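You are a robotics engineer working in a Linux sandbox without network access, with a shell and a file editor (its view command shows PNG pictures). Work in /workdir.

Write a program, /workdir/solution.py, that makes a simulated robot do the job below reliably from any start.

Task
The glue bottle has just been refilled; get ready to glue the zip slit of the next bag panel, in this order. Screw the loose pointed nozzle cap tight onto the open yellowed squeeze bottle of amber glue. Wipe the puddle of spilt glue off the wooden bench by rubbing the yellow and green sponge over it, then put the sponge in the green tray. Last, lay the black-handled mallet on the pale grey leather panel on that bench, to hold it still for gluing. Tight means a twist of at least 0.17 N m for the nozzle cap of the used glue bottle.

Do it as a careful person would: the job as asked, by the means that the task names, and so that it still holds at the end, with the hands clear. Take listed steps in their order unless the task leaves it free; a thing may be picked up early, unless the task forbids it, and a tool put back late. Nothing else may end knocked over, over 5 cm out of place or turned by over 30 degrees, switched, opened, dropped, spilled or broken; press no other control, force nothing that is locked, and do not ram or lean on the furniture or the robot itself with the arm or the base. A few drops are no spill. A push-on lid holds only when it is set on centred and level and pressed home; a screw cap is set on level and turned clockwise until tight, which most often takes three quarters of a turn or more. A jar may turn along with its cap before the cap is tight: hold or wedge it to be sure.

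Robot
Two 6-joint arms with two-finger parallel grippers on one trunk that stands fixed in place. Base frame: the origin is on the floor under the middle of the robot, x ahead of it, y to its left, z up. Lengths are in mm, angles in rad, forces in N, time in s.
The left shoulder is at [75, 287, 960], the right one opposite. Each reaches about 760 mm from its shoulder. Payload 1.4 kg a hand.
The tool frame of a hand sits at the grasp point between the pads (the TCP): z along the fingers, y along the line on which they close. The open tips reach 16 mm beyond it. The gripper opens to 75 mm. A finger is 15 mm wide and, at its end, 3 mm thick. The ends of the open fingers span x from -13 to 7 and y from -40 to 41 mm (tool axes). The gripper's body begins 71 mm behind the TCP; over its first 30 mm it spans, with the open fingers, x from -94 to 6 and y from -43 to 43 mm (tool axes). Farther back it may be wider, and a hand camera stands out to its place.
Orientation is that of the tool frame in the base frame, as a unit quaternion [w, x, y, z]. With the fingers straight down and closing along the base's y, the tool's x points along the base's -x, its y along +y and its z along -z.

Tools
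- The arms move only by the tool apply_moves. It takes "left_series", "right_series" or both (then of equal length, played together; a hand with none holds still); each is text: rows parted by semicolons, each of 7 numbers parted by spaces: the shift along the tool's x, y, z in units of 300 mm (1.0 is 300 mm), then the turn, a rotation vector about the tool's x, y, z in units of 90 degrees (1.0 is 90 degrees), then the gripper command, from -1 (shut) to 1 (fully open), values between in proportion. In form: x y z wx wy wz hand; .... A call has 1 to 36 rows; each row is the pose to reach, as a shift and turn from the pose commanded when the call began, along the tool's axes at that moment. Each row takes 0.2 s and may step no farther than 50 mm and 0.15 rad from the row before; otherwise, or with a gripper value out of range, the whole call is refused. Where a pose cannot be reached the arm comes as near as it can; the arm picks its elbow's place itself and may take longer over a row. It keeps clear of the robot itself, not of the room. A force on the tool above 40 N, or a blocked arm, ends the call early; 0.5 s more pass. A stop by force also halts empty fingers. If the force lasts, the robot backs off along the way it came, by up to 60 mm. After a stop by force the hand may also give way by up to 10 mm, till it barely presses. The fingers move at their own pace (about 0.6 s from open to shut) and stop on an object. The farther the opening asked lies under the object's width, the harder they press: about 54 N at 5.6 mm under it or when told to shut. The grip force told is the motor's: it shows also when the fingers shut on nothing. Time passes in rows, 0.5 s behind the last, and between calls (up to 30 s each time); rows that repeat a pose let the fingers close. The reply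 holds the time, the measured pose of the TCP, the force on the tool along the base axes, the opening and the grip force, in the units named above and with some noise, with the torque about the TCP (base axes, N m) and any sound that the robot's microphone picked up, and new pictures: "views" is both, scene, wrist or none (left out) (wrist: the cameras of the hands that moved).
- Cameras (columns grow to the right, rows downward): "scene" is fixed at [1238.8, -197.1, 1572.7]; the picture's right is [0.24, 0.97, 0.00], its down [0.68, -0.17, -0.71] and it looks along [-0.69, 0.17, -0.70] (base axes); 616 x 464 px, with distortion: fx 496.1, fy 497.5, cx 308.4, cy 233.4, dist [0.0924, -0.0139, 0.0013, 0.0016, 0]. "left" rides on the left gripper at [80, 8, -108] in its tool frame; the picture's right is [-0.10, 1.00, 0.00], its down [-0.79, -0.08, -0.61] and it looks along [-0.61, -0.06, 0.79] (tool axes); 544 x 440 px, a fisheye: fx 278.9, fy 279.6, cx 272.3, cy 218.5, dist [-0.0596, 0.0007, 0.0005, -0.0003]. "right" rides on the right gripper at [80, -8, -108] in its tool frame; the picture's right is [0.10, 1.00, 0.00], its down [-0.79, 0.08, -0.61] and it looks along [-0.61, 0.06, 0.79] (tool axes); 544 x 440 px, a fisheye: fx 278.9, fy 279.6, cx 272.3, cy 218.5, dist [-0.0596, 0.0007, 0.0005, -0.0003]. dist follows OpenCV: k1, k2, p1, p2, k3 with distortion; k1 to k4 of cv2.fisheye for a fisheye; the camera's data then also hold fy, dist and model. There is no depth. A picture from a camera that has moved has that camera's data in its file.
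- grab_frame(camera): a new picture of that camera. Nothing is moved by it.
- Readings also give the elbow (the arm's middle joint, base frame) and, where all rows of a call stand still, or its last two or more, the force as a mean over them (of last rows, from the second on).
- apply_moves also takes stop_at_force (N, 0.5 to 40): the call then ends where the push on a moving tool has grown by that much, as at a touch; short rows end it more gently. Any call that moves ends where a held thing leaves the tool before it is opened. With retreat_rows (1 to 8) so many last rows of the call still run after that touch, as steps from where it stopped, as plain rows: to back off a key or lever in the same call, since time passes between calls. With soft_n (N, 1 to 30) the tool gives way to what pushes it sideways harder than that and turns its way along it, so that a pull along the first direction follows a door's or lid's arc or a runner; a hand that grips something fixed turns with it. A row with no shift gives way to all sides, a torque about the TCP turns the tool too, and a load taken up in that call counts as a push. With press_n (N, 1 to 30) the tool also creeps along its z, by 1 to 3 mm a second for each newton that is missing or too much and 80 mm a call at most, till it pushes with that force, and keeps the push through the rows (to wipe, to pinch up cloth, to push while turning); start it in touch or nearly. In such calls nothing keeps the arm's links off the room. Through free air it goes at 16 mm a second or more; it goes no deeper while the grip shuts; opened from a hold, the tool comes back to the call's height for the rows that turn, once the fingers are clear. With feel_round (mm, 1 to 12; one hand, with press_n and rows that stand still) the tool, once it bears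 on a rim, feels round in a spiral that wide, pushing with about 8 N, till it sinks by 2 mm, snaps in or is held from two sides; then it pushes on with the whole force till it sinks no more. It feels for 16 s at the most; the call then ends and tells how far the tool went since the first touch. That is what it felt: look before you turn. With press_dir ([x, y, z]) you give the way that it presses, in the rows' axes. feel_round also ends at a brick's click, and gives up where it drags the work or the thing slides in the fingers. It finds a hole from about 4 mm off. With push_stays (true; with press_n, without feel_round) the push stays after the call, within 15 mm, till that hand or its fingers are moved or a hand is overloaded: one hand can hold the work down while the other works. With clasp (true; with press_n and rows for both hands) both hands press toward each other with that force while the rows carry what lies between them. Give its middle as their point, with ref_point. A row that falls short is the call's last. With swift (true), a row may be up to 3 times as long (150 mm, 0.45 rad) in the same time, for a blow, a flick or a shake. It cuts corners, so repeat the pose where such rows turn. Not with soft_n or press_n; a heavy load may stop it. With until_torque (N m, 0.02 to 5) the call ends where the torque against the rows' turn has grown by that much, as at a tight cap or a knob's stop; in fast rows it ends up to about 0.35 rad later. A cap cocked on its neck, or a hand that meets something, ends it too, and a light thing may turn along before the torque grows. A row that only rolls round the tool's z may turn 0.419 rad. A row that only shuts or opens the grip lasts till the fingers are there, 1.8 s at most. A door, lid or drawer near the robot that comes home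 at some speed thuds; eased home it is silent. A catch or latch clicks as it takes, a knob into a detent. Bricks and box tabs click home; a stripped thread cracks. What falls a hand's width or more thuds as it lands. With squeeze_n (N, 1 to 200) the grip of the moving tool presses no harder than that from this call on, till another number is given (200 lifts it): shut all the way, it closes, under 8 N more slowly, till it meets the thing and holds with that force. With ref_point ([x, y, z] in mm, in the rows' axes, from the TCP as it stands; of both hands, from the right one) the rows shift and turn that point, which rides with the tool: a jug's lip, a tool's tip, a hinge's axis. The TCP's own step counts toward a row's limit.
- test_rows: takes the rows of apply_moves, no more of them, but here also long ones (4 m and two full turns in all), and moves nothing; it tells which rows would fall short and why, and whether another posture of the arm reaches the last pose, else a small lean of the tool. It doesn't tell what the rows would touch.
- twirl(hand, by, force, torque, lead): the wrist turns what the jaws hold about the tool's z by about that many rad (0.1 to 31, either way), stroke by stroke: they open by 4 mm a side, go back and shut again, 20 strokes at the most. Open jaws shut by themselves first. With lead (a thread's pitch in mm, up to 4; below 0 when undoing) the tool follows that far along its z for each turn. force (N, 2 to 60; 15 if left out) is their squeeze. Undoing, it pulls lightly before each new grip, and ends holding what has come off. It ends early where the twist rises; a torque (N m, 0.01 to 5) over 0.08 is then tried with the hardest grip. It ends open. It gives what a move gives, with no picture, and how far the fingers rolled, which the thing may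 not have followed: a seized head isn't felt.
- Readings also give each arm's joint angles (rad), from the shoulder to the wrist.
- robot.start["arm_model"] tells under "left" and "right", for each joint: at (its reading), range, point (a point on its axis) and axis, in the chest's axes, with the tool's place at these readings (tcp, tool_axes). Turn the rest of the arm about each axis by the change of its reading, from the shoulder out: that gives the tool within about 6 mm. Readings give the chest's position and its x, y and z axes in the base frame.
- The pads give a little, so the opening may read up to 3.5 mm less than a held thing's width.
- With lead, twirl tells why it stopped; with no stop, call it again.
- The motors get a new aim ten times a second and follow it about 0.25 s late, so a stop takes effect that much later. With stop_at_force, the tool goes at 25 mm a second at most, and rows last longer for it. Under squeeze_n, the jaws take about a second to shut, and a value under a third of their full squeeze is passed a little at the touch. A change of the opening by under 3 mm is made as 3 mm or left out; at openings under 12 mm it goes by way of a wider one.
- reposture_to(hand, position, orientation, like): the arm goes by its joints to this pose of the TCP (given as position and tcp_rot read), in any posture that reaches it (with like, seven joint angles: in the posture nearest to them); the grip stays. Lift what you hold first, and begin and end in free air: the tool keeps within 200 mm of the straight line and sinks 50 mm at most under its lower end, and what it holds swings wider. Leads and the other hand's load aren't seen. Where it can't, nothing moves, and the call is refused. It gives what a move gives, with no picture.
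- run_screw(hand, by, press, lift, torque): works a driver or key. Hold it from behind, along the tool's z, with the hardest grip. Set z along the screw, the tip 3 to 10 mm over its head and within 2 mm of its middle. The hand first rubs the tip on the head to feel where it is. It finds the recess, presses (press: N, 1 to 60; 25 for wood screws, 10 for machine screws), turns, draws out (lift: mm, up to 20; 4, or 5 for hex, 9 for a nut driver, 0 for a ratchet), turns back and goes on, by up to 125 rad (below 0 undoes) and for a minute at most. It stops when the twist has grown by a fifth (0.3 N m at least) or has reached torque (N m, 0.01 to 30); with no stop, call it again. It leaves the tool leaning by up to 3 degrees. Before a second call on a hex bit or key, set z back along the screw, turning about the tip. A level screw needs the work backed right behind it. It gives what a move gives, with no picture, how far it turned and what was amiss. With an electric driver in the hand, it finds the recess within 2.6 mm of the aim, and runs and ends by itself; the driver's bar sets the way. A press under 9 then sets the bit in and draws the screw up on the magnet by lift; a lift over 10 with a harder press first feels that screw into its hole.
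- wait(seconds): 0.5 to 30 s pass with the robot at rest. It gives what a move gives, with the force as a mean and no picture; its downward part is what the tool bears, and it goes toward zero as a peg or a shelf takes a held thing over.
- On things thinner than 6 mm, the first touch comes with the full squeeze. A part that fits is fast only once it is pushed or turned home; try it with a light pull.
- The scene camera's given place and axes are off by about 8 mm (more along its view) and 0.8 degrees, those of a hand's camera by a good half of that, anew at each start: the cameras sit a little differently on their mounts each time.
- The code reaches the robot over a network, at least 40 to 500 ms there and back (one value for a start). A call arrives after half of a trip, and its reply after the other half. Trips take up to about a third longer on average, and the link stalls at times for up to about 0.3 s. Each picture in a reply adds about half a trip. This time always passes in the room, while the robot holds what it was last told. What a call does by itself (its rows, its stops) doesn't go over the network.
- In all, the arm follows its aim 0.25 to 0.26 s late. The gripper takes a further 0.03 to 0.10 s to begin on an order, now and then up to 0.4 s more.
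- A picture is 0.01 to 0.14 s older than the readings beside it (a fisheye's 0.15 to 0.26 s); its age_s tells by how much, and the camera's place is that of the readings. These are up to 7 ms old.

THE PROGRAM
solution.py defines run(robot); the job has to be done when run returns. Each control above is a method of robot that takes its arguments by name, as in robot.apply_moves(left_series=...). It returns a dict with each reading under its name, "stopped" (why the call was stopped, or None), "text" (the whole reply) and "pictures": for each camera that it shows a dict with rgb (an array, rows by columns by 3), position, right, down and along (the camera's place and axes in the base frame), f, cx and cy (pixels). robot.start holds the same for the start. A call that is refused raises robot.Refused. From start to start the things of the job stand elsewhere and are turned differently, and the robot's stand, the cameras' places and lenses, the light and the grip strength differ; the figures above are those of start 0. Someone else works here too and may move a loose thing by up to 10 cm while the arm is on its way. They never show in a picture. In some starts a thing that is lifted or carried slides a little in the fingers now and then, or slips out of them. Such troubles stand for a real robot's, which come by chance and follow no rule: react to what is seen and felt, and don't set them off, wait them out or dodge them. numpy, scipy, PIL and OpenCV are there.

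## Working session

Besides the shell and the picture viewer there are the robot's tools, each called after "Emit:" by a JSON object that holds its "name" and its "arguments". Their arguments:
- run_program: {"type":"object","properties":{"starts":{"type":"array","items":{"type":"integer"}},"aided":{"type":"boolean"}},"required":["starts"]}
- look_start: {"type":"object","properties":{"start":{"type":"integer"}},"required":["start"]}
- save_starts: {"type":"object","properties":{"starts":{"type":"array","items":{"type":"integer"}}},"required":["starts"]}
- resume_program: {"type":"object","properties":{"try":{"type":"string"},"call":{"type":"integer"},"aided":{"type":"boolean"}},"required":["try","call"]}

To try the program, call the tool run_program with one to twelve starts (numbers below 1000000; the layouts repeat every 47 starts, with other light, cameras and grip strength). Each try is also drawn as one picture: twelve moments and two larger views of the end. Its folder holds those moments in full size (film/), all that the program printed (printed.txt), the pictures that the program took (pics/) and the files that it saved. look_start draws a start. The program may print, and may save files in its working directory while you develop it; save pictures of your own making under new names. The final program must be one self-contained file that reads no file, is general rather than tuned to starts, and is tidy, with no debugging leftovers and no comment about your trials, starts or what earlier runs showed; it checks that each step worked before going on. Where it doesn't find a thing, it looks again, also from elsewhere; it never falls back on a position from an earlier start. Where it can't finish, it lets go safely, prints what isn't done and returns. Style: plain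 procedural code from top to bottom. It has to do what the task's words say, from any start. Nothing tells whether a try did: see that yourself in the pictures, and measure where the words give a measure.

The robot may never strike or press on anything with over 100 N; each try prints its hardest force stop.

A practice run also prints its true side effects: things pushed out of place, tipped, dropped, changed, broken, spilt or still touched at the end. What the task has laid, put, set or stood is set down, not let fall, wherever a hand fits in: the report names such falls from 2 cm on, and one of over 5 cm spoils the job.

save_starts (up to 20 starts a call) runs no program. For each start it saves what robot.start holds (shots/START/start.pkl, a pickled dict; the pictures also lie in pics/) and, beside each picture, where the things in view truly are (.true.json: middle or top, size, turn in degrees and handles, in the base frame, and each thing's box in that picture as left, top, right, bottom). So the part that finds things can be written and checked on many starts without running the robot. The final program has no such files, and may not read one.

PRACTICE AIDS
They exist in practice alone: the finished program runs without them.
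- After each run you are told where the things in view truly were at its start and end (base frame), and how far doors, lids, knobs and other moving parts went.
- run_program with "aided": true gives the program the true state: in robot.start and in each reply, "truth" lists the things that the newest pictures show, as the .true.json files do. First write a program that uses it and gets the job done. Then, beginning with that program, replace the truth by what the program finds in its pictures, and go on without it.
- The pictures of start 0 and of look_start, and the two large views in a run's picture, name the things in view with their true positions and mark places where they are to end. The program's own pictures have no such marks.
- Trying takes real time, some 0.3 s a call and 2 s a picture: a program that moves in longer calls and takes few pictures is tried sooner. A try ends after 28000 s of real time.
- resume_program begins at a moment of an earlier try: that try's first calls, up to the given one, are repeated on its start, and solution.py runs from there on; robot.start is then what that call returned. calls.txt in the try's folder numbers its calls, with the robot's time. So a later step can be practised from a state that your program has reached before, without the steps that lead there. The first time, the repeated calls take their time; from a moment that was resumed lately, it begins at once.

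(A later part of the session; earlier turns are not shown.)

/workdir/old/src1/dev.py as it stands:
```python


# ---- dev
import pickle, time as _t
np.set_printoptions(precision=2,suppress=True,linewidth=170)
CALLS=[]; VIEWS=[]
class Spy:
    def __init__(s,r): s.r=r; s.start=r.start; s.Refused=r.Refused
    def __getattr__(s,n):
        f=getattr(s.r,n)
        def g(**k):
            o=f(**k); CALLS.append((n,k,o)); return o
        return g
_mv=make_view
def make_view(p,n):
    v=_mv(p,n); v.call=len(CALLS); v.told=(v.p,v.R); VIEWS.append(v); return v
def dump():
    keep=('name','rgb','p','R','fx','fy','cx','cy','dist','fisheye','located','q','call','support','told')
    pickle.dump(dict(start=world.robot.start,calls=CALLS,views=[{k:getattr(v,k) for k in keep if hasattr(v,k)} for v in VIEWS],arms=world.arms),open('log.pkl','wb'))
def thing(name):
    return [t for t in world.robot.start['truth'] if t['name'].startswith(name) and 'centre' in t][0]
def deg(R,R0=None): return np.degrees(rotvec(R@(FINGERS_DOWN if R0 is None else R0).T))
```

```bash
cd /workdir && free -m && ls && wc -l src/*.py && cat build.sh
```

```text
               total        used        free      shared  buff/cache   available
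Mem:            3984         335        3292          13         579        3649
Swap:              0           0           0
__pycache__
build.sh
old
pics
runs
shots
solution.py
src
start0
tmp
  309 src/a_core.py
   91 src/b_body.py
  118 src/c_move.py
  144 src/d_look.py
   30 src/dev.py
   67 src/devrun.py
  306 src/e_find.py
   22 src/exp.py
   47 src/exp_cap.py
   23 src/exp_head.py
   62 src/exp_twist.py
  255 src/f_plan.py
  453 src/g_steps.py
 1927 total
cd /workdir; if [ "$1" = exp ]; then cat src/[a-f]_*.py $(ls src/g_*.py 2>/dev/null) src/dev.py src/exp.py > solution.py; elif [ "$1" = dev ]; then cat src/[a-g]_*.py src/dev.py src/devrun.py > solution.py; else cat src/[a-g]_*.py > solution.py; fi; python -m py_compile solution.py
```

```bash
cd /workdir && cat src/a_core.py src/b_body.py src/c_move.py
```

```text
"""Cap the glue bottle, wipe up the spilt glue, and weight the leather panel with the mallet.

The arms' readings are some degrees off, so every picture is first located against the grain of
the bench top. All places below are in that bench map's frame (mm, close to the base frame).
"""
import copy
import functools
import itertools
from types import SimpleNamespace

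import cv2
import numpy as np
from scipy.optimize import least_squares, minimize
from scipy.spatial.distance import cdist
from scipy.spatial.transform import Rotation

cv2.setNumThreads(1)

BENCH = 760.0                      # height of the bench top
UP = np.array([0.0, 0.0, 1.0])
FINGERS_DOWN = np.diag([-1.0, 1.0, -1.0])
JOINTS = [0, 1, 3, 4, 5, 6]        # the six real joints among the seven that are read
MIDDLE = np.array([0, 0.7, 1.3, 0.7, np.pi / 2, 0])    # their angles with the arm and hand straight ahead
OPEN_TIPS = np.array([[7.0, -39.3, 16.0], [7.0, 39.3, 16.0]])   # tool frame, corners facing the camera

CELL = 1.5                         # mm per cell of the bench map
MAP_X, MAP_Y = np.arange(230, 1020, CELL), np.arange(-780, 680, CELL)
MAP_XY = np.stack(np.meshgrid(MAP_X, MAP_Y, indexing="ij"), -1).astype(np.float32)

world = SimpleNamespace(robot=None, read={}, arms={}, scene=None, grain=None, weight=None, things={},
                        puddle=None, glue=None, failed=[])


class Trouble(Exception):
    """A step cannot be finished."""


# ---------------------------------------------------------------- geometry and cameras

def turn(vector):
    return Rotation.from_rotvec(vector).as_matrix()


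def rotvec(R):
    return Rotation.from_matrix(R).as_rotvec()


def about_up(angle):
    return np.array([[np.cos(angle), -np.sin(angle), 0], [np.sin(angle), np.cos(angle), 0], [0, 0, 1]])


def unit(v):
    return np.asarray(v, float) / (np.linalg.norm(v, axis=-1, keepdims=True) + 1e-12)


def heading(angle):
    return np.array([np.cos(angle), np.sin(angle)])


def direction(v):
    return np.arctan2(v[1], v[0])


def wrapped(angle, period=2 * np.pi):
    return (angle + period / 2) % period - period / 2


def spin(xy, angle):
    return np.asarray(xy)[..., :2] @ np.array([[np.cos(angle), np.sin(angle)], [-np.sin(angle), np.cos(angle)]])


def at(xy, height):
    """The point(s) at that height over the bench."""
    xy = np.asarray(xy)[..., :2]
    return np.concatenate([xy, np.full(xy.shape[:-1] + (1,), BENCH + height, np.float32)], -1)


def hand_axes(yaw, lean=0.0, toward=None):
    """Fingers down with the hand's body toward yaw, then tips swung out by lean toward a heading."""
    toward = yaw if toward is None else toward
    return turn(lean * np.array([np.sin(toward), -np.cos(toward), 0])) @ about_up(yaw) @ FINGERS_DOWN


def to_pixels(view, X):
    """Pixels of points given in the camera's own axes."""
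    d = view.dist
    if view.fisheye:
        r = np.hypot(X[..., 0], X[..., 1]) + 1e-6
        t = np.arctan2(r, X[..., 2])
        s = t * t
        k = t * (1 + s * (d[0] + s * (d[1] + s * (d[2] + s * d[3])))) / r
        x, y = X[..., 0] * k, X[..., 1] * k
    else:
        z = np.maximum(X[..., 2], 1.0)
        a, b = np.clip(X[..., 0] / z, -1.5, 1.5), np.clip(X[..., 1] / z, -1.5, 1.5)
        s = np.minimum(a * a + b * b, 1.5)
        k = 1 + s * (d[0] + s * (d[1] + s * d[4]))
        x = a * k + 2 * d[2] * a * b + d[3] * (s + 2 * a * a)
        y = b * k + d[2] * (s + 2 * b * b) + 2 * d[3] * a * b
    return np.stack([view.fx * x + view.cx, view.fy * y + view.cy], -1)


def project(view, X):
    X = np.asarray(X, np.float32)
    return to_pixels(view, (X - view.p.astype(np.float32)) @ view.R.astype(np.float32))


def sample(image, uv, outside=0.0):
    """The image's values at these pixels, interpolated."""
    flat = np.asarray(uv, np.float32).reshape(-1, 2)
    grid = np.resize(flat, (len(flat) // 1024 + 1, 1024, 2))
    out = cv2.remap(image, grid, None, cv2.INTER_LINEAR, borderMode=cv2.BORDER_CONSTANT, borderValue=(outside,) * 4)
    return out.reshape((-1,) + image.shape[2:])[:len(flat)].reshape(uv.shape[:-1] + image.shape[2:])


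def on_bench(rays, p, R):
    """Where rays (camera axes) from a camera at p, R meet the bench top."""
    v = rays @ R.T
    return p[:2] + v[:, :2] * ((BENCH - p[2]) / np.minimum(v[:, 2], -0.02))[:, None]


def rays_to(view, xy):
    return unit((at(xy, 0) - view.p) @ view.R)


def nudged(p, R, x):
    """A pose shifted by x[:3] and turned by x[3:], given as mm at a radius of 200 mm."""
    return p + x[:3], turn(x[3:] / 200) @ R


def pose_gap(p, R, p0, R0):
    return np.r_[p - p0, 200 * rotvec(R @ R0.T)]


def make_view(picture, name):
    """A picture with its lens, its pose as told, and its colours relative to the bench's."""
    u, _, vt = np.linalg.svd(np.array([picture["right"], picture["down"], picture["along"]], float).T)
    view = SimpleNamespace(name=name, rgb=picture["rgb"], p=np.array(picture["position"], float), R=u @ vt,
                           fx=picture["f"], fy=picture.get("fy", picture["f"]), cx=picture["cx"], cy=picture["cy"],
                           dist=[float(d) for d in picture.get("dist", [0] * 5)],
                           fisheye=picture.get("model") == "fisheye", located=False)
    soft = np.log(cv2.GaussianBlur(view.rgb.astype(np.float32), (0, 0), 0.8) + 6)
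    red, yellow, light = soft[..., 0] - soft[..., 1], soft[..., 1] - soft[..., 2], soft[..., 1]
    tan = (red > 0.03) & (red < 0.38) & (yellow > 0.2) & (yellow < 0.75) & (soft[..., 0] > np.log(120))
    if tan.sum() < 500:
        tan = light > np.median(light)
    view.red, view.yellow, view.light = (c - np.median(c[tan]) for c in (red, yellow, light))
    view.wood = (np.abs(view.red) < 0.07) & (np.abs(view.yellow) < 0.1) & (view.light > -0.5)
    return view


# ---------------------------------------------------------------- locating a camera by the bench's grain

def grain_of(view):
    """The bench's grain as this view shows it from above, and how finely it shows each cell."""
    X = at(MAP_XY, 0)
    uv = project(view, X)
    far2 = ((X - view.p.astype(np.float32)) ** 2).sum(-1)
    pixel = far2 / (view.fx * float(view.p[2] - BENCH))
    wood = cv2.erode(view.wood.astype(np.uint8), np.ones((5, 5), np.uint8)).astype(np.float32)
    seen = ((sample(wood, uv) > 0.9) & (pixel < 6)).astype(np.float32)
    grey = np.log(view.rgb.astype(np.float32).mean(2) + 4)
    grey = sample(cv2.GaussianBlur(grey, (0, 0), 0.6), uv) * seen
    fine, broad = (cv2.GaussianBlur(grey, (0, 0), s) / (cv2.GaussianBlur(seen, (0, 0), s) + 1e-6) for s in (0.9, 4))
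    grain = (fine - broad) * seen
    spread = 1.48 * np.median(np.abs(grain[seen > 0])) if seen.any() else 1.0
    grain = np.clip(grain / (spread + 1e-6), -3, 3)
    seen *= cv2.dilate(cv2.GaussianBlur(np.abs(grain), (0, 0), 1.5), np.ones((5, 5), np.uint8)) < 1.9   # no shadow rims
    return grain * seen, seen / (2 + pixel ** 2)


def match_grain(a, seen_a, b, seen_b, reach, stride=18):
    """Places in map a, and the places within reach cells of them where map b shows the same grain."""
    half = 15
    w = half + reach
    cover = [cv2.blur((s > 0).astype(np.float32), (2 * half + 1,) * 2) for s in (seen_a, seen_b)]
    pairs = []
    for i, j in itertools.product(range(w, a.shape[0] - w, stride), range(w, a.shape[1] - w, stride)):
        if cover[0][i, j] < 0.65 or cover[1][i, j] < 0.55:
            continue
        s = cv2.matchTemplate(b[i - w:i + w + 1, j - w:j + w + 1], a[i - half:i + half + 1, j - half:j + half + 1],
                              cv2.TM_CCORR_NORMED)
        m, n = np.unravel_index(s.argmax(), s.shape)
        if s[m, n] > 0.28 and min(m, n) > 0 and max(m, n) < 2 * reach:
            peak = [0.5 * (lo - hi) / (lo - 2 * s[m, n] + hi - 1e-9)
                    for lo, hi in ((s[m - 1, n], s[m + 1, n]), (s[m, n - 1], s[m, n + 1]))]
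            pairs.append([MAP_XY[i, j], MAP_XY[i, j] + CELL * (np.array([m, n]) + peak - reach)])
    pairs = np.array(pairs, float).reshape(-1, 2, 2)
    return pairs[:, 0], pairs[:, 1]


def fit_to_map(view, reach):
    """Move the view's pose till its grain lies on the map's. Tells whether that succeeded."""
    for k, cells in enumerate((reach, 5, 3)):
        here, there = match_grain(*grain_of(view), world.grain, world.weight, cells, 18 if k == 0 else 13)
        if len(here) < 10:
            return False
        if k == 0:
            _, agree = cv2.findHomography(here, there, cv2.RANSAC, 2.5, maxIters=4000)
            if agree is None or agree.sum() < max(9, 0.2 * len(here)):
                return False
            here, there = here[agree.ravel() > 0], there[agree.ravel() > 0]
        rays = rays_to(view, here)
        fit = least_squares(lambda x: np.r_[(on_bench(rays, *nudged(view.p, view.R, x)) - there).ravel(), 0.02 * x],
                            np.zeros(6), loss="soft_l1" if k == 0 else "cauchy", f_scale=0.7)
        view.p, view.R = nudged(view.p, view.R, fit.x)
    view.support = int((np.linalg.norm(fit.fun[:-6].reshape(-1, 2), axis=1) < 1.3).sum())
    return view.support >= max(16, 0.4 * len(here))


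def locate(view, widely=False):
    """Find the view's true pose from the one it has; widely, also from guesses some degrees away."""
    p, R = view.p, view.R
    guesses = sorted(itertools.product((0, -1, 1), repeat=3), key=np.linalg.norm) if widely else [(0, 0, 0)]
    for guess in guesses:
        view.p, view.R = p, turn(np.radians([3.5, 3.5, 5]) * guess) @ R
        if fit_to_map(view, 26 if widely else 14):
            view.located = True
            return True
    view.p, view.R = p, R
    return False


def add_to_map(view):
    grain, weight = grain_of(view)
    total = world.weight + weight
    world.grain = (world.grain * world.weight + grain * weight) / (total + 1e-9)
    world.weight = total


# ---------------------------------------------------------------- the arms' kinematics

def make_arm(name, start):
    model = start["arm_model"][name]
    C, c = np.array(start["chest axes"]).T, np.array(start["chest position"])
    u, _, vt = np.linalg.svd(C @ np.array(model["tool_axes"]).T)
    arm = SimpleNamespace(name=name, zero=np.array(model["at"])[JOINTS], limits=np.array(model["range"])[JOINTS],
                          points=np.array(model["point"])[JOINTS] @ C.T + c,
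                          axes=unit(np.array(model["axis"])[JOINTS] @ C.T), tcp=C @ model["tcp"] + c, tool=u @ vt,
                          bias=np.zeros(6), grip=1.0, load=None, burden=0.0)
    p, arm.middle_axes, points, axes = chain(arm, MIDDLE)
    wrist = points[5] + axes[5] * ((points[4] - points[5]) @ axes[5])
    arm.wrist = (wrist - p) @ arm.middle_axes
    arm.senses = np.sign(np.r_[axes[0, 2], axes[1:4, 1], axes[4] @ arm.middle_axes[:, 0], axes[5] @ arm.middle_axes[:, 2]])
    arm.links = np.diff([x - points[0, 0] - 1j * z for x, _, z in (*points[1:4], wrist)], prepend=0)   # in the arm's plane
    arm.aim, arm.aimed, arm.trail = read_pose(arm), read_joints(arm), np.zeros(6)
    view = make_view(start["pictures"][name], name)
    arm.lens_p, arm.lens_R = arm.aim[1].T @ (view.p - arm.aim[0]), arm.aim[1].T @ view.R
    return arm


def chain(arm, q):
    """The tool's place and axes at these joint angles, and each joint's point and axis."""
    R, t, points, axes = np.eye(3), np.zeros(3), [], []
    for step, point, axis in zip(turn(arm.axes * (q - arm.zero)[:, None]), arm.points, arm.axes):
        points.append(R @ point + t)
        axes.append(R @ axis)
        t, R = t + R @ (point - step @ point), R @ step
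    return R @ arm.tcp + t, R @ arm.tool, np.array(points), np.array(axes)


def bearing(arm, p):
    return direction(p[:2] - arm.points[0, :2])


def joints_for(arm, p, R, margin=0.06):
    """True joint angles for a pose, elbow up and clear of the limits, or None."""
    wrist = p + R @ arm.wrist
    yaw = bearing(arm, wrist)
    M = arm.middle_axes.T @ about_up(-yaw) @ R
    pitch, swing, roll = np.arctan2(M[0, 2], M[2, 2]), np.arcsin(np.clip(-M[1, 2], -1, 1)), np.arctan2(M[1, 0], M[1, 1])
    shoulder, upper, fore, last = arm.links
    span = np.linalg.norm((wrist - arm.points[0])[:2]) - 1j * wrist[2] - shoulder - last * np.exp(1j * pitch)
    cosine = (abs(span) ** 2 - abs(upper) ** 2 - abs(fore) ** 2) / (2 * abs(upper * fore))
    if abs(cosine) > 1:
        return None
    elbow = np.arccos(cosine) - np.angle(fore / upper)
    lift = np.angle(span / (upper + fore * np.exp(1j * elbow)))
    q = MIDDLE + arm.senses * [yaw, lift, elbow, wrapped(pitch - lift - elbow), swing, roll]
    inside = (q > arm.limits[:, 0] + arm.bias + margin) & (q < arm.limits[:, 1] + arm.bias - margin)
    return q if inside.all() and q[2] > 0.38 else None


def read_joints(arm):
    return np.array(world.read[arm.name + "_joint angles"])[JOINTS]


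def true_joints(arm):
    return read_joints(arm) + arm.bias


def read_pose(arm):
    w, x, y, z = world.read[arm.name + "_tcp_rot"]
    return np.array(world.read[arm.name + "_position"]), Rotation.from_quat([x, y, z, w]).as_matrix()


def tool_pose(arm):
    """Where the tool truly is: the reading, corrected by the joints' known bias."""
    q = read_joints(arm)
    p, R = chain(arm, q + arm.bias)[:2]
    return read_pose(arm)[0] + p - chain(arm, q)[0], R


def camera_pose(arm, p, R):
    return p + R @ arm.lens_p, R @ arm.lens_R


def opening(arm):
    return world.read[arm.name + "_opening"]


# ---------------------------------------------------------------- the robot's body and what stands in its way

# Each thing as upright blocks in its own frame: x, y, half length, half width, corner radius, height.
BLOCKS = {"bottle": [(0, 0, 32, 32, 32, 90), (0, 0, 24, 24, 24, 98), (0, 0, 16, 16, 16, 121)],
          "cap": [(0, 0, 16, 16, 16, 15), (0, 0, 5, 5, 5, 67)],
          "tray": [(0, 0, 91, 91, 8, 25)],
          "panel": [(0, 0, 107, 72, 14, 5)],
          "sponge": [(0, 0, 46, 31, 8, 32)],
          "mallet": [(-109, 0, 15.5, 42.5, 6, 32), (-52, 0, 43, 6.5, 0, 22), (57, 0, 68, 11.5, 8, 28)]}


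def outside(xy, blocks):
    """Distance of points from each block's footprint, below 0 inside it."""
    blocks = np.asarray(blocks, float)
    d = np.abs(xy[..., None, :] - blocks[:, :2]) - blocks[:, 2:4] + blocks[:, 4:5]
    return np.linalg.norm(np.maximum(d, 0), axis=-1) + np.minimum(d.max(-1), 0) - blocks[:, 4]


@functools.cache
def bare_hand(side, width):
    balls = [(x, y, -80, 21, 0) for x in (-77, -55, -33, -11) for y in (-26, 0, 26)]
    balls += [(-44, 0, -105, 32, 0), (-44, 0, -135, 34, 0), (84, side * 8, -115, 17, 0)]
    balls += [(x, side * 8, -114, 8, 0) for x in (5, 20, 35, 50, 65)]
    for finger in (-1, 1):
        balls += [(x, finger * (width / 2 + 10), -51, 11, 0) for x in range(-82, 0, 16)]
        for z in (14, 9, 2, -7, -19, -33):
            r, back = 1.5 + (16 - z) * 0.147, 13 + (16 - z) * 0.55
            balls += [(x, finger * (width / 2 + r), z, r, 1) for x in np.linspace(r - back, 8 - r, 4)]
    return np.array(balls, float)


def hand_balls(arm, width, grasp=None):
    """Balls (x, y, z, radius; tool frame) round the hand at this opening and round what it holds in this grasp.

    A fifth number is 1 for the parts that are meant to touch things: the fingers and the load.
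    """
    balls = [bare_hand(1 if arm.name == "left" else -1, round(width))]
    for x, y, length, across, _, height in BLOCKS[grasp.name] if grasp else []:
        r = min(length, across, height / 2)
        spots = (np.linspace(r - half, half - r, int(1.4 * half / r)) for half in (length, across))
        balls += [(*([x + u, y + v, height - r] - grasp.p) @ grasp.R, r, 1) for u, v in itertools.product(*spots)]
    return np.vstack(balls)


def own_balls(arm):
    return hand_balls(arm, opening(arm), arm.load)


def body_balls(arm, q, hand):
    """The hand's balls and more round the arm, in the base frame, at these true joint angles."""
    p, R, points, axes = chain(arm, q)
    wrist = points[5] - 35 * R[:, 2]
    elbow = points[2] + 35 * np.cross(unit(points[3] - points[2]), axes[2])
    links = [np.linspace([*wrist, 36, 0], [*wrist + 1.7 * (points[4] - wrist), 39, 0], 3),
             np.linspace([*wrist, 36, 0], [*points[3], 40, 0], 3)[1:],
             np.linspace([*points[3], 40, 0], [*elbow, 48, 0], 7)[1:],
             np.linspace([*points[2], 50, 0], [*points[1], 44, 0], 6)[1:]]
    return np.vstack([np.c_[hand[:, :3] @ R.T + p, hand[:, 3:]]] + links)


def other_balls(arm):
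    other = world.arms["left" if arm.name == "right" else "right"]
    return body_balls(other, true_joints(other), own_balls(other))


def gap_between(a, b):
    return (cdist(a[:, :3], b[:, :3]) - a[:, 3:4] - b[:, 3]).min()


def clearance(balls, touching=()):
    """Least gap between balls and the bench or the things; fingers and load may meet the ones named."""
    rigid = balls[balls[:, 4] == 0]
    part = rigid if "bench" in touching else balls
    gaps = [(part[:, 2] - part[:, 3]).min() - BENCH]
    for thing in world.things.values():
        part = rigid if thing.name in touching else balls
        beside = outside(spin(part[:, :2] - thing.xy, -thing.yaw), BLOCKS[thing.name])
        above = part[:, 2:3] - BENCH - thing.base - np.array(BLOCKS[thing.name])[:, 5]
        gaps.append((np.hypot(beside.clip(0), above.clip(0)) + np.maximum(beside, above).clip(None, 0) - part[:, 3:4]).min())
    return min(gaps)


def room(arm, poses, hand, touching=()):
    """Least clearance of the arm over these poses; far below 0 if one of them is out of reach."""
    postures = list(itertools.takewhile(lambda q: q is not None, (joints_for(arm, *pose) for pose in poses)))
    if len(postures) < len(poses):
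        return -1000.0
    balls = np.vstack([body_balls(arm, q, hand) for q in postures])
    return min(clearance(balls, touching), gap_between(balls, other_balls(arm)))


# ---------------------------------------------------------------- moving

STIFFNESS = np.array([70, 70, 70, 20, 20, 20.0])      # of the joints, N m per rad
DRAG = np.array([2, 11, 5, 3.5, 3.5, 4]) / 1000       # rad by which friction makes each joint trail


def note(reply):
    world.read.update({key: value for key, value in reply.items() if key != "pictures"})
    return reply


def play(arm, poses, **options):
    """Send poses (as the arm reads them) as rows, in as many calls as it takes."""
    for first in range(0, len(poses), 36):
        p0, R0 = arm.aim
        rows = [np.r_[R0.T @ (p - p0) / 300, rotvec(R0.T @ R) / (np.pi / 2), arm.grip]
                for p, R in poses[first:first + 36]]
        text = "; ".join(" ".join(f"{v:.5f}" for v in row) for row in rows)
        stopped = note(world.robot.apply_moves(**{arm.name + "_series": text}, **options))["stopped"]
        arm.aim = poses[first:first + 36][-1]
        if stopped:
            arm.aim, arm.aimed, arm.trail = read_pose(arm), read_joints(arm), np.zeros(6)
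            raise Trouble(f"the {arm.name} arm stopped: {stopped}")


def set_grip(arm, width, squeeze=200):
    """Open or shut the fingers to a width in mm (0 shuts them on whatever is there)."""
    arm.grip = 2 * width / 75 - 1
    play(arm, [arm.aim] * 4, squeeze_n=squeeze)


def between(start, end, step):
    """Poses along the straight line from one pose to another, without the first."""
    shift, twist = end[0] - start[0], rotvec(end[1] @ start[1].T)
    n = int(max(np.linalg.norm(shift) / step, np.linalg.norm(twist) / min(0.13, step / 150))) + 1
    return [(start[0] + shift * k / n, turn(twist * k / n) @ start[1]) for k in range(1, n + 1)]


def need_joints(arm, p, R):
    q = joints_for(arm, p, R, 0.02)
    if q is None:
        raise Trouble(f"the {arm.name} hand cannot reach {np.round(p)}")
    return q


def give(arm, q, force=(0, 0, 0)):
    """How far beyond q the soft joints have to be aimed to bear the load and to press with a force."""
    p, _, points, axes = chain(arm, q)
    return np.cross(axes, p - points) @ (force + arm.burden * UP) / 1000 / STIFFNESS


def go(arm, aims, step):
    """Aim the joints at these true angles in turn, by straight lines in rows of at most step mm."""
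    poses = [arm.aim]
    for q in aims:
        arm.aimed, arm.trail = q - arm.bias, np.clip(arm.trail + q - arm.bias - arm.aimed, -DRAG, DRAG)
        poses += between(poses[-1], chain(arm, arm.aimed)[:2], step)
    play(arm, poses[1:] + poses[-1:])


def steer(arm, p, R):
    """Step to a pose near by. What friction and load made the arm miss by last time is allowed for."""
    q, now = need_joints(arm, p, R), true_joints(arm)
    missed = arm.aimed - read_joints(arm) - arm.trail - give(arm, now)
    trail = np.where(np.abs(q - now) > 0.0008, np.sign(q - now) * DRAG, arm.trail)
    go(arm, [q + trail + 0.75 * missed + give(arm, q)], 15)


def drive(arm, poses, press=0.0, rub=0.0, step=20):
    """Follow poses while pressing down with so many newtons, and pushing along the way with rub."""
    qs, aims = [true_joints(arm)] + [need_joints(arm, *pose) for pose in poses], []
    for a, b in zip(qs, qs[1:]):
        along = (chain(arm, b)[0] - chain(arm, a)[0]) * [1, 1, 0]
        force = rub * along / max(3.0, np.linalg.norm(along)) - press * UP
        aims.append(b + give(arm, b, force) + DRAG * np.clip((b - a) / 0.002, -1, 1))
    go(arm, aims, step)


def joint_line(arm, a, b, step):
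    """Joint angles from a to b, without a, so close that tool and load move about step mm from one to the next."""
    n = int(np.abs(b - a) @ [600, 500, 400, 280, 230, 150] * 0.6 / step) + 1
    return np.linspace(a, b, n + 1)[1:]


def route(arm, start, goal, hand):
    """The lowest clear way between two postures, as the postures at its corners, and the least gap on it."""
    others = other_balls(arm)

    def gap(q):
        balls = body_balls(arm, q, hand)
        return min(clearance(balls), gap_between(balls, others))

    ends = [(gap(q), chain(arm, q)[0]) for q in (start, goal)]
    best = (-np.inf, None, -np.inf)
    for lift in (0, 0.07, 0.14, 0.22, 0.3, 0.4, 0.52, 0.65):
        corners = [q - [0, lift, 0, 0, 0, 0] for q in (start, goal) if lift] + [goal]
        path = np.vstack([joint_line(arm, a, b, 14) for a, b in zip([start] + corners, corners)])
        gaps = np.array([gap(q) for q in path])
        wanted = [min(32, *(g + 0.15 * np.linalg.norm(chain(arm, q)[0] - p) for g, p in ends)) - 4 for q in path]
        best = max(best, ((gaps - wanted).min(), corners, gaps.min()), key=lambda way: way[0])
        if best[0] >= 0:
            break
    return best[1:]


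def travel(arm, p, R):
    """Go to a pose by a way that keeps clear of everything."""
    start = true_joints(arm)
    corners, gap = route(arm, start, need_joints(arm, p, R), own_balls(arm))
    if gap < min(2.0, clearance(body_balls(arm, start, own_balls(arm))) - 3):
        raise Trouble(f"the {arm.name} hand finds no clear way to {np.round(p)}")
    aims = []
    for a, b in zip([start] + corners, corners):
        aims += [q + give(arm, q) for q in joint_line(arm, a, b, 22 if arm.load else 34)]
        aims += aims[-1:] * 2
    go(arm, aims, 48)
```

```bash
cd /workdir && cat src/d_look.py src/e_find.py
```

```text
# ---------------------------------------------------------------- looking

# Where each hand looks over the bench from, as x, y, yaw and lean in degrees. It rests at the last place.
LOOKOUTS = {"left": [(400, 80, -25, 12), (500, 220, 10, 28), (380, 380, 0, 10)],
            "right": [(400, -100, 25, 12), (520, -220, -10, 30), (400, -440, -5, 12)]}


def go_to_lookout(arm, index=-1):
    x, y, yaw, lean = LOOKOUTS[arm.name][index]
    travel(arm, at([x, y], 235), hand_axes(np.radians(yaw), np.radians(lean)))


def view_of(reply, name):
    """The view from a reply's picture, with both arms' postures at that moment."""
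    view = make_view(reply["pictures"][name], name)
    view.bodies = {arm.name: (read_joints(arm), own_balls(arm)) for arm in world.arms.values()}
    return view


def snap(arm):
    """A picture from the hand's camera, posed by the arm's readings."""
    view = view_of(world.robot.grab_frame(camera=arm.name), arm.name)
    view.q = read_joints(arm)
    view.p, view.R = camera_pose(arm, *tool_pose(arm))
    return view


def learn_bias(arm, view):
    """Change the joints' bias, as little as will do, so that the readings agree with a located view."""
    shift = read_pose(arm)[0] - chain(arm, read_joints(arm))[0]

    def gaps(x):
        p, R = chain(arm, view.q + arm.bias + x / 200)[:2]
        return np.r_[pose_gap(view.p, view.R, *camera_pose(arm, p + shift, R)), 0.08 * x]

    arm.bias = arm.bias + least_squares(gaps, np.zeros(6)).x / 200


def look(arm):
    """A located picture from the hand's camera; it also brings the arm's bias up to date."""
    view = snap(arm)
    if locate(view):
        learn_bias(arm, view)
    return sort_pixels(view)


def look_from_scene():
    view = view_of(world.robot.grab_frame(camera="scene"), "scene")
    view.p, view.R, view.located = world.scene.p, world.scene.R, True
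    return sort_pixels(view)


def fingertip(red, guess):
    """The pixel of the dark fingertip that points up the picture near a guess, or None."""
    u0, v0 = int(guess[0]) - 32, int(guess[1]) - 30
    patch = cv2.resize(red[v0:v0 + 76, u0:u0 + 65], None, fx=4, fy=4, interpolation=cv2.INTER_CUBIC)
    dark = patch < np.mean(np.percentile(patch, [5, 80]))
    n, labels, stats, _ = cv2.connectedComponentsWithStats(dark.astype(np.uint8))
    if n < 2:
        return None
    rows, columns = np.nonzero(labels == 1 + stats[1:, cv2.CC_STAT_AREA].argmax())
    top = rows.min()
    if top < 8 or not 30 < (rows == top + 40).sum() < 70:
        return None
    return np.array([u0 + (columns[rows < top + 12].mean() + 0.5) / 4 - 0.5, v0 + top / 4 - 0.5])


def find_camera_mount(arm, views):
    """Place the hand's camera on the tool by where it sees its own open fingertips."""
    def tips_from(lens_p):
        return to_pixels(views[0], (OPEN_TIPS - lens_p) @ arm.lens_R)

    reds = [view.rgb[..., 0].astype(np.float32) for view in views]
    tips = []
    for guess in tips_from(arm.lens_p):
        found = [tip for tip in (fingertip(red, guess) for red in reds + [np.max(reds, 0)]) if tip is not None]
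        if not found:
            raise Trouble(f"the {arm.name} camera does not show its fingertips")
        tips.append(np.median(found, 0))
    arm.lens_p = least_squares(lambda p: (tips_from(p) - tips).ravel(), arm.lens_p).x


def adjust_survey(views):
    """Refine the poses of all survey pictures and the arms' biases together, then redraw the map."""
    grains = [grain_of(view) for view in views]
    links = []
    for i, j in itertools.combinations(range(len(views)), 2):
        here, there = match_grain(*grains[i], *grains[j], 4, 24)
        if len(here) > 5:
            links.append((i, j, rays_to(views[i], here), rays_to(views[j], there)))
    arms = list(world.arms.values())

    def gaps(x):
        x = x.reshape(-1, 6)
        poses = [nudged(view.p, view.R, d) for view, d in zip(views, x)]
        scale = np.mean([(view.p[2] - BENCH) / (p[2] - BENCH) for view, (p, _) in zip(views, poses)])
        out = [scale * (on_bench(a, *poses[i]) - on_bench(b, *poses[j])).ravel() for i, j, a, b in links]
        out = [np.sign(e) * np.sqrt(np.log1p((e / 0.5) ** 2)) for e in out] + [0.1 * x[0]]
        for arm, bias in zip(arms, x[-2:]):
            out.append(bias / 8)
            out += [1.5 * pose_gap(*pose, *camera_pose(arm, *chain(arm, view.q + bias / 200)[:2]))
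                    for view, pose in zip(views, poses) if view.name == arm.name]
        return np.concatenate(out)

    start = np.r_[np.zeros(6 * len(views)), 200 * arms[0].bias, 200 * arms[1].bias]
    x = least_squares(gaps, start, ftol=1e-5, max_nfev=25).x.reshape(-1, 6)
    for arm, bias in zip(arms, x[-2:]):
        arm.bias = bias / 200
    world.weight = np.zeros_like(world.weight)
    for view, d in zip(views, x):
        view.p, view.R = nudged(view.p, view.R, d)
        add_to_map(view)


def survey():
    """Look over the bench with all three cameras, map its grain and calibrate both arms."""
    start = world.robot.start
    note(start)
    world.arms = {name: make_arm(name, start) for name in ("left", "right")}
    world.scene = view_of(start, "scene")
    world.grain, world.weight = grain_of(world.scene)
    waiting = []
    for arm in world.arms.values():
        views = []
        for index in range(3):
            go_to_lookout(arm, index)
            views.append(snap(arm))
        find_camera_mount(arm, views)
        waiting += views
    done = [world.scene]
    for widely in (False, True, False, True):
        for view in [view for view in waiting if not view.located]:
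            arm = world.arms[view.name]
            view.p, view.R = camera_pose(arm, *chain(arm, view.q + arm.bias)[:2])
            if locate(view) or (widely and locate(view, True)):
                learn_bias(arm, view)
                add_to_map(view)
                done.append(view)
    if {view.name for view in done} != {"scene", "left", "right"}:
        raise Trouble("the hand cameras could not be located over the bench")
    adjust_survey(done)
    return [sort_pixels(view) for view in done]


# ---------------------------------------------------------------- finding the things

# Outlines of the turned things, as (height, long radius, short radius).
BOTTLE = np.array([(0, 27, 23.3), (5.5, 31.8, 27.6), (84.5, 32, 28.1), (89.5, 28.5, 24.8), (101, 15.3, 14.5),
                   (102.5, 12.5, 12.5), (118, 11.8, 11.8)])
CAP = np.array([(0, 15.8, 15.8), (15, 15.5, 15.5), (15.5, 6, 6), (23, 5.5, 5.5), (67, 2, 2)], float)


def contour(view, shape, foot, frame):
    """Points on the silhouette of a turned thing, their pixels, and the normals there."""
    eye = (view.p - foot) @ frame
    heights = np.union1d(shape[:, 0], np.arange(0, shape[-1, 0], 2.0))
    a, b = (np.interp(heights, shape[:, 0], shape[:, k]) for k in (1, 2))
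    angle = np.arange(0, 2 * np.pi, 0.04)
    X = np.stack([np.outer(a, np.cos(angle)), np.outer(b, np.sin(angle)), np.outer(heights, angle ** 0)], -1)
    tangent = (np.roll(X, -1, 1) - np.roll(X, 1, 1)).reshape(-1, 3)
    X = X.reshape(-1, 3)
    slope = ((X[:, :2] - eye[:2]) / (X[:, 2:] - eye[2] + 1e-6)).astype(np.float32)
    rise = (heights - eye[2]).astype(np.float32)
    keep = np.hypot((eye[0] + slope[:, :1] * rise) / a, (eye[1] + slope[:, 1:] * rise) / b).min(1) > 0.999
    X, tangent = X[keep] @ frame.T + foot, tangent[keep] @ frame.T
    uv = project(view, X)
    normal = unit((project(view, X + tangent) - project(view, X - tangent))[:, ::-1] * [1, -1])
    first = np.unique(np.round(uv / 2).astype(int), axis=0, return_index=True)[1]
    return X[first], uv[first], normal[first]


def edge_table(view, uv, normal, offsets):
    """How clearly the colour changes across each of these points, at each offset along its normal."""
    if not hasattr(view, "colour"):
        log = np.log(view.rgb.astype(np.float32) + 12)
        view.colour = cv2.GaussianBlur(np.dstack([log[..., 1], 2 * (log[..., 0] - log[..., 1]),
                                                  2 * (log[..., 1] - log[..., 2])]), (0, 0), 0.7)
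    spots = uv[:, None] + normal[:, None] * offsets[:, None]
    across, along = normal[:, None], normal[:, None, ::-1] * [1, -1]
    change = sum(sample(view.colour, spots + across + s * along) - sample(view.colour, spots - across + s * along)
                 for s in (-1, 0, 1)) / 3
    strength = np.linalg.norm(change, axis=-1)
    return strength / (0.06 + cv2.dilate(strength.astype(np.float32), np.ones((1, 25), np.uint8)))


def fit_round(views, shape, foot, reach, frame=np.eye(3), ways=np.eye(3)[:2], usable=None):
    """Shift a round thing along the given ways till its silhouettes lie on edges. Gives its foot and the fit, 0 to 1."""
    foot, offsets = np.array(foot, float), np.arange(-30, 30.01, 0.25)
    for span in (reach, min(reach, 2.0)):
        steps = np.linspace(-span, span, 33 if len(ways) < 3 else 17)
        shifts = np.array(list(itertools.product(steps, repeat=len(ways)))) @ ways
        total, count = 0, 0
        for view in views:
            X, uv, normal = contour(view, shape, foot, frame)
            keep = sample(np.ones(view.wood.shape, np.float32), uv) > 0.99
            if usable:
                keep &= usable(view, X, uv)
            X, uv, normal = X[keep], uv[keep], normal[keep]
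            if len(X):
                rate = np.stack([((project(view, X + e) - uv) * normal).sum(1) for e in np.eye(3)])
                index = np.clip(np.round((shifts @ rate - offsets[0]) / 0.25), 0, len(offsets) - 1).astype(int)
                total = total + edge_table(view, uv, normal, offsets)[np.arange(len(X)), index].sum(1)
                count += len(X)
        if count < 20:
            return foot, 0.0
        foot = foot + shifts[total.argmax()]
    return foot, total.max() / count


# How it looks from above: (colour, height, blocks that show it, width of the band round them that does not).
LOOKS = {"bottle": [("amber", height, [(0, 0, 30, 30, 30, 0)], 14) for height in (3, 25, 50, 75)],
         "cap": [("pale", 15, [(0, 0, 15, 15, 15, 0)], 14), ("other", 8, [(0, 0, 17, 17, 17, 0)], 14),
                 ("other", 36, [(0, 0, 3, 3, 3, 0)], 0)],
         "sponge": [("green", 28, BLOCKS["sponge"], 12)],
         "tray": [("green", 24, BLOCKS["tray"], 14)],
         "panel": [("pale", 4, BLOCKS["panel"], 14)],
         "mallet": [("solid", 15, BLOCKS["mallet"], 12), ("dark", 13, BLOCKS["mallet"][2:], 10)]}
SYMMETRY = {"bottle": 0, "cap": 0, "sponge": np.pi, "tray": np.pi / 2, "panel": np.pi, "mallet": 2 * np.pi}


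def sort_pixels(view):
    """Class the view's pixels by colour, and note which of them the robot does not hide."""
    red, yellow, light = view.red, view.yellow, view.light
    kinds = {"green": red < -0.35, "dark": (light < -0.9) & (red > -0.35), "glue": (red > 0.11) & (yellow > 0.28),
             "pale": (yellow < -0.12) & (red > -0.35) & (light > -0.7),
             "amber": (light + yellow.clip(None, 0) < -0.16) & (light > -1.25) & (red > -0.12) & (yellow < 0.25),
             "other": (np.abs(red) > 0.09) | (np.abs(yellow) > 0.11) | (light < -0.45), "any": np.isfinite(light),
             "foam": (red > -0.25) & (yellow > 0.1)}
    kinds["solid"] = kinds["other"] & ~(kinds["pale"] & (light > -0.5))
    view.kinds = {kind: 2 * mask.astype(np.float32) - 1 for kind, mask in kinds.items()}
    rows, columns = np.indices(red.shape)
    view.free = (np.hypot(columns - view.cx, rows - view.cy) < (view.fx * 0.97 if view.fisheye else 1e4)).astype(np.float32)
    for arm in world.arms.values():
        q, hand = view.bodies[arm.name]
        balls = body_balls(arm, q + arm.bias, hand)
        X = (balls[:, :3] - view.p) @ view.R
        for uv, radius, far, ahead in zip(to_pixels(view, X), balls[:, 3], np.linalg.norm(X, axis=1), X[:, 2]):
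            if far > radius + 30 and ahead > 0:
                cv2.circle(view.free, (int(uv[0]), int(uv[1])), int(view.fx * (radius + 3) / far + 3), 0, -1)
    return view


def votes(views, kind, xy, height):
    """How far the views agree, -1 to 1, that these places at that height show that colour; 0 where none sees."""
    X = at(xy, height).astype(np.float32)
    total, weights = 0, 0.03
    for view in views:
        uv = project(view, X)
        pixel = ((X - view.p.astype(np.float32)) ** 2).sum(-1) / (view.fx * float(view.p[2] - BENCH - height))
        weight = sample(view.free, uv) / (1 + (pixel / 2) ** 2)
        total, weights = total + weight * sample(view.kinds[kind], uv), weights + weight
    return total / weights


def lattice(middle, half, cell):
    x, y = (np.arange(-(h // cell), h // cell + 1) * cell for h in np.broadcast_to(half, 2))
    return (np.stack(np.meshgrid(x, y, indexing="ij"), -1) + middle).astype(np.float32)


def stencil(xy, blocks, band):
    """Weights that sum to 1 in size: above 0 on the blocks, below 0 in the band round them."""
    d = outside(xy, blocks).min(-1)
    inner, outer = np.clip(0.5 - d / 2, 0, 1), np.clip(0.5 + d / 2, 0, 1) * (d < band) * (band > 0)
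    return ((inner / inner.sum() - outer / (outer.sum() + 1e-6)) / (2 if band else 1)).astype(np.float32)


def judged(name, views, xy, yaw):
    """A thing supposed at a place, with how much of it the views see and how well they bear it out."""
    size = max(np.hypot(abs(b[0]) + b[2], b[3]) for b in BLOCKS[name]) + 16
    own = lattice(0, size, 2.0)
    score, seen = 0, 0
    for kind, height, blocks, band in LOOKS[name]:
        weights = stencil(own, blocks, band) / len(LOOKS[name])
        spots = xy + spin(own[weights != 0], yaw)
        score += votes(views, kind, spots, height) @ weights[weights != 0]
        seen += votes(views, "any", spots, height) @ np.abs(weights[weights != 0])
    return SimpleNamespace(name=name, xy=np.array(xy, float), yaw=yaw, base=0.0, fit=1.0, seen=seen,
                           score=score / (0.3 + 0.7 * seen))


def candidates(name, views, middle, half, count):
    """The places and turns at which the views look most like the thing, best first."""
    size = max(np.hypot(abs(b[0]) + b[2], b[3]) for b in BLOCKS[name]) + 16
    cell = 2.0 if size < 70 else 4.0
    xy, own = lattice(middle, half + size, cell), lattice(0, size, cell)
    layers = [votes(views, kind, xy, height) for kind, height, _, _ in LOOKS[name]]
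    yaws = np.arange(0, SYMMETRY[name] + 1e-3, 14 / size)
    scores = np.array([sum(cv2.filter2D(layer, -1, stencil(spin(own, -yaw), *look[2:]), borderType=cv2.BORDER_CONSTANT)
                           for layer, look in zip(layers, LOOKS[name])) for yaw in yaws])
    best = np.where((np.abs(xy - middle) <= half).all(-1), scores.max(0), -np.inf)
    found = []
    for _ in range(count):
        i, j = np.unravel_index(best.argmax(), best.shape)
        found.append(judged(name, views, xy[i, j], yaws[scores[:, i, j].argmax()]))
        best[np.linalg.norm(xy - xy[i, j], axis=-1) < 30] = -np.inf
    return found


def fit_flat(thing, views):
    """Refine the place and turn of a low thing till its outline lies on the edges of its colours."""
    own = lattice(0, 150, 2.0).reshape(-1, 2)
    parts = []
    for kind, height, blocks, band in LOOKS[thing.name]:
        layer = cv2.GaussianBlur(votes(views, kind, lattice(thing.xy, 170, 1.0), height), (0, 0), 1.2)
        d = outside(own, blocks).min(-1)
        parts.append((layer, own[np.abs(d) < 6], -np.tanh(d[np.abs(d) < 6])))

    def misfit(x):
        return -sum((sample(layer, (spin(xy, thing.yaw + x[2] / 60) + x[:2] + 170)[:, ::-1]) * sign).mean()
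                    for layer, xy, sign in parts)

    x = minimize(misfit, np.zeros(3), method="Nelder-Mead",
                 options=dict(initial_simplex=np.vstack([np.zeros(3), 3 * np.eye(3)]), xatol=0.1, fatol=1e-3)).x
    thing.xy, thing.yaw = thing.xy + x[:2], thing.yaw + x[2] / 60


def unhidden(view, X, uv):
    return sample(view.free, uv) > 0.5


def fit_upright(thing, views, doubt=20):
    """Refine the place of the cap or the bottle, and the oval bottle's turn, by their silhouettes."""
    views = sorted(views, key=lambda view: np.linalg.norm(view.p - at(thing.xy, 0)) / view.fx)[:3]
    shape, foot, oval = (CAP if thing.name == "cap" else BOTTLE), at(thing.xy, thing.base), 0.0
    for reach, turns in ((doubt, [0]), (min(doubt, 6), (0, 60, 120)), (2.5, (0, -30, 30, -15, 15))):
        yaws = oval + np.radians(turns if thing.name == "bottle" else [0])
        fits = [(*fit_round(views, shape, foot, reach, about_up(yaw), usable=unhidden), yaw) for yaw in yaws]
        foot, thing.fit, oval = max(fits, key=lambda fit: fit[1])
    thing.xy = foot[:2]


# ---------------------------------------------------------------- keeping track of the things

LEAST = {"bottle": 0.25, "cap": 0.5, "sponge": 0.55, "tray": 0.6, "panel": 0.62, "mallet": 0.36}   # score of a find
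TRAY_FLOOR, PANEL_TOP = 3.0, 3.0
WHOLE_BENCH = np.array([600, -50]), np.array([330, 600])      # its middle and half its size


def find(name, views, middle, half):
    """The thing as the views show it within half of a place, or None."""
    flat = SYMMETRY[name] > 0
    found = [thing for thing in candidates(name, views, middle, half, 1 if flat else 3) if thing.score > LEAST[name]]
    for thing in found:
        (fit_flat if flat else fit_upright)(thing, views)
    return max((thing for thing in found if thing.fit > 0.55), key=lambda thing: thing.score + thing.fit, default=None)


def beyond(name, xy):
    """How far these places lie outside a flat thing, below 0 if they lie over it."""
    return outside(spin(xy - known(name).xy, -known(name).yaw), BLOCKS[name])[..., 0]


def in_place(thing, views):
    """The thing judged where it was last seen, and whether the views show it there."""
    same = judged(thing.name, views, thing.xy, thing.yaw)
    if SYMMETRY[thing.name]:
        return same, same.score > LEAST[thing.name]
    fit_upright(same, views, 3)
    return same, same.fit > 0.55 and same.score > LEAST[thing.name] - 0.15


def move_to(thing, new):
    """Give a thing a new place. Tells the change in mm."""
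    twist = wrapped(new.yaw - thing.yaw, SYMMETRY[thing.name] or 2 * np.pi)
    change = np.linalg.norm(new.xy - thing.xy) + 60 * abs(twist)
    thing.xy, thing.yaw = new.xy, thing.yaw + twist
    if thing.name == "bottle" and capped():
        world.things["cap"].xy = new.xy
    return change


def refind(name, views):
    """Bring a thing's place up to date. Tells the change in mm."""
    thing = known(name)
    same, there = in_place(thing, views)
    new = find(name, views, thing.xy, 130)
    if there and (not new or new.score + 2 * new.fit < same.score + 2 * same.fit + 0.1):
        new = same
    if not new:
        raise Trouble(f"the {name} is not where it was")
    return move_to(thing, new)


def capped():
    return "cap" in world.things and world.things["cap"].base > 50


def check_on(name, views):
    """Find a thing again, and any other that has plainly been moved. Tells the largest change in mm."""
    changes = [refind(name, views)]
    for thing in world.things.values():
        if thing.name != name and (thing.name != "cap" or not capped()):
            same, there = in_place(thing, views)
            new = None if there or same.seen < 0.6 else find(thing.name, views, thing.xy, 130)
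            if new and new.seen > 0.6 and new.score + new.fit > same.score + same.fit + 0.3:
                changes.append(move_to(thing, new))
    return max(changes)


def glue_shown(views, xy):
    """The views' votes for glue at these places, without what the amber bottle hides."""
    views = copy.deepcopy(views)
    for view in views:
        for height in range(10, 110, 10):
            X = at(world.things["bottle"].xy, height)
            radius = view.fx * 38 / np.linalg.norm(X - view.p)
            cv2.circle(view.free, tuple(int(c) for c in project(view, X)), int(radius), 0, -1)
    return votes(views, "glue", xy, 0)


def find_puddle(views):
    """Places 2 mm apart that cover the largest patch of glue on the bench, or None."""
    xy = lattice(*WHOLE_BENCH, 2.0)
    mask = cv2.morphologyEx((glue_shown(views, xy) > 0.2).astype(np.uint8), cv2.MORPH_OPEN, np.ones((3, 3), np.uint8))
    count, labels, stats, _ = cv2.connectedComponentsWithStats(cv2.morphologyEx(mask, cv2.MORPH_CLOSE, np.ones((7, 7), np.uint8)))
    if count < 2 or stats[1:, cv2.CC_STAT_AREA].max() < 300:
        return None
    return xy[labels == 1 + stats[1:, cv2.CC_STAT_AREA].argmax()]


def take_stock(views):
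    """Search the whole bench for everything."""
    for name in BLOCKS:
        thing = find(name, views, *WHOLE_BENCH) if name != "cap" or not capped() else None
        if thing:
            world.things[name] = thing
            if name in ("sponge", "mallet") and "panel" in world.things and beyond("panel", thing.xy) < 40:
                thing.base = PANEL_TOP
    if capped():
        world.things["cap"].xy = world.things["bottle"].xy
    if world.puddle is None and "bottle" in world.things:
        world.puddle = world.glue = find_puddle(views)


def look_round():
    """Look over the whole bench again from all lookouts."""
    views = []
    for arm in world.arms.values():
        for index in range(3):
            go_to_lookout(arm, index)
            views.append(look(arm))
    take_stock([view for view in views if view.located] + [look_from_scene()])


def known(name):
    if name not in world.things:
        raise Trouble(f"the {name} has not been found")
    return world.things[name]
```

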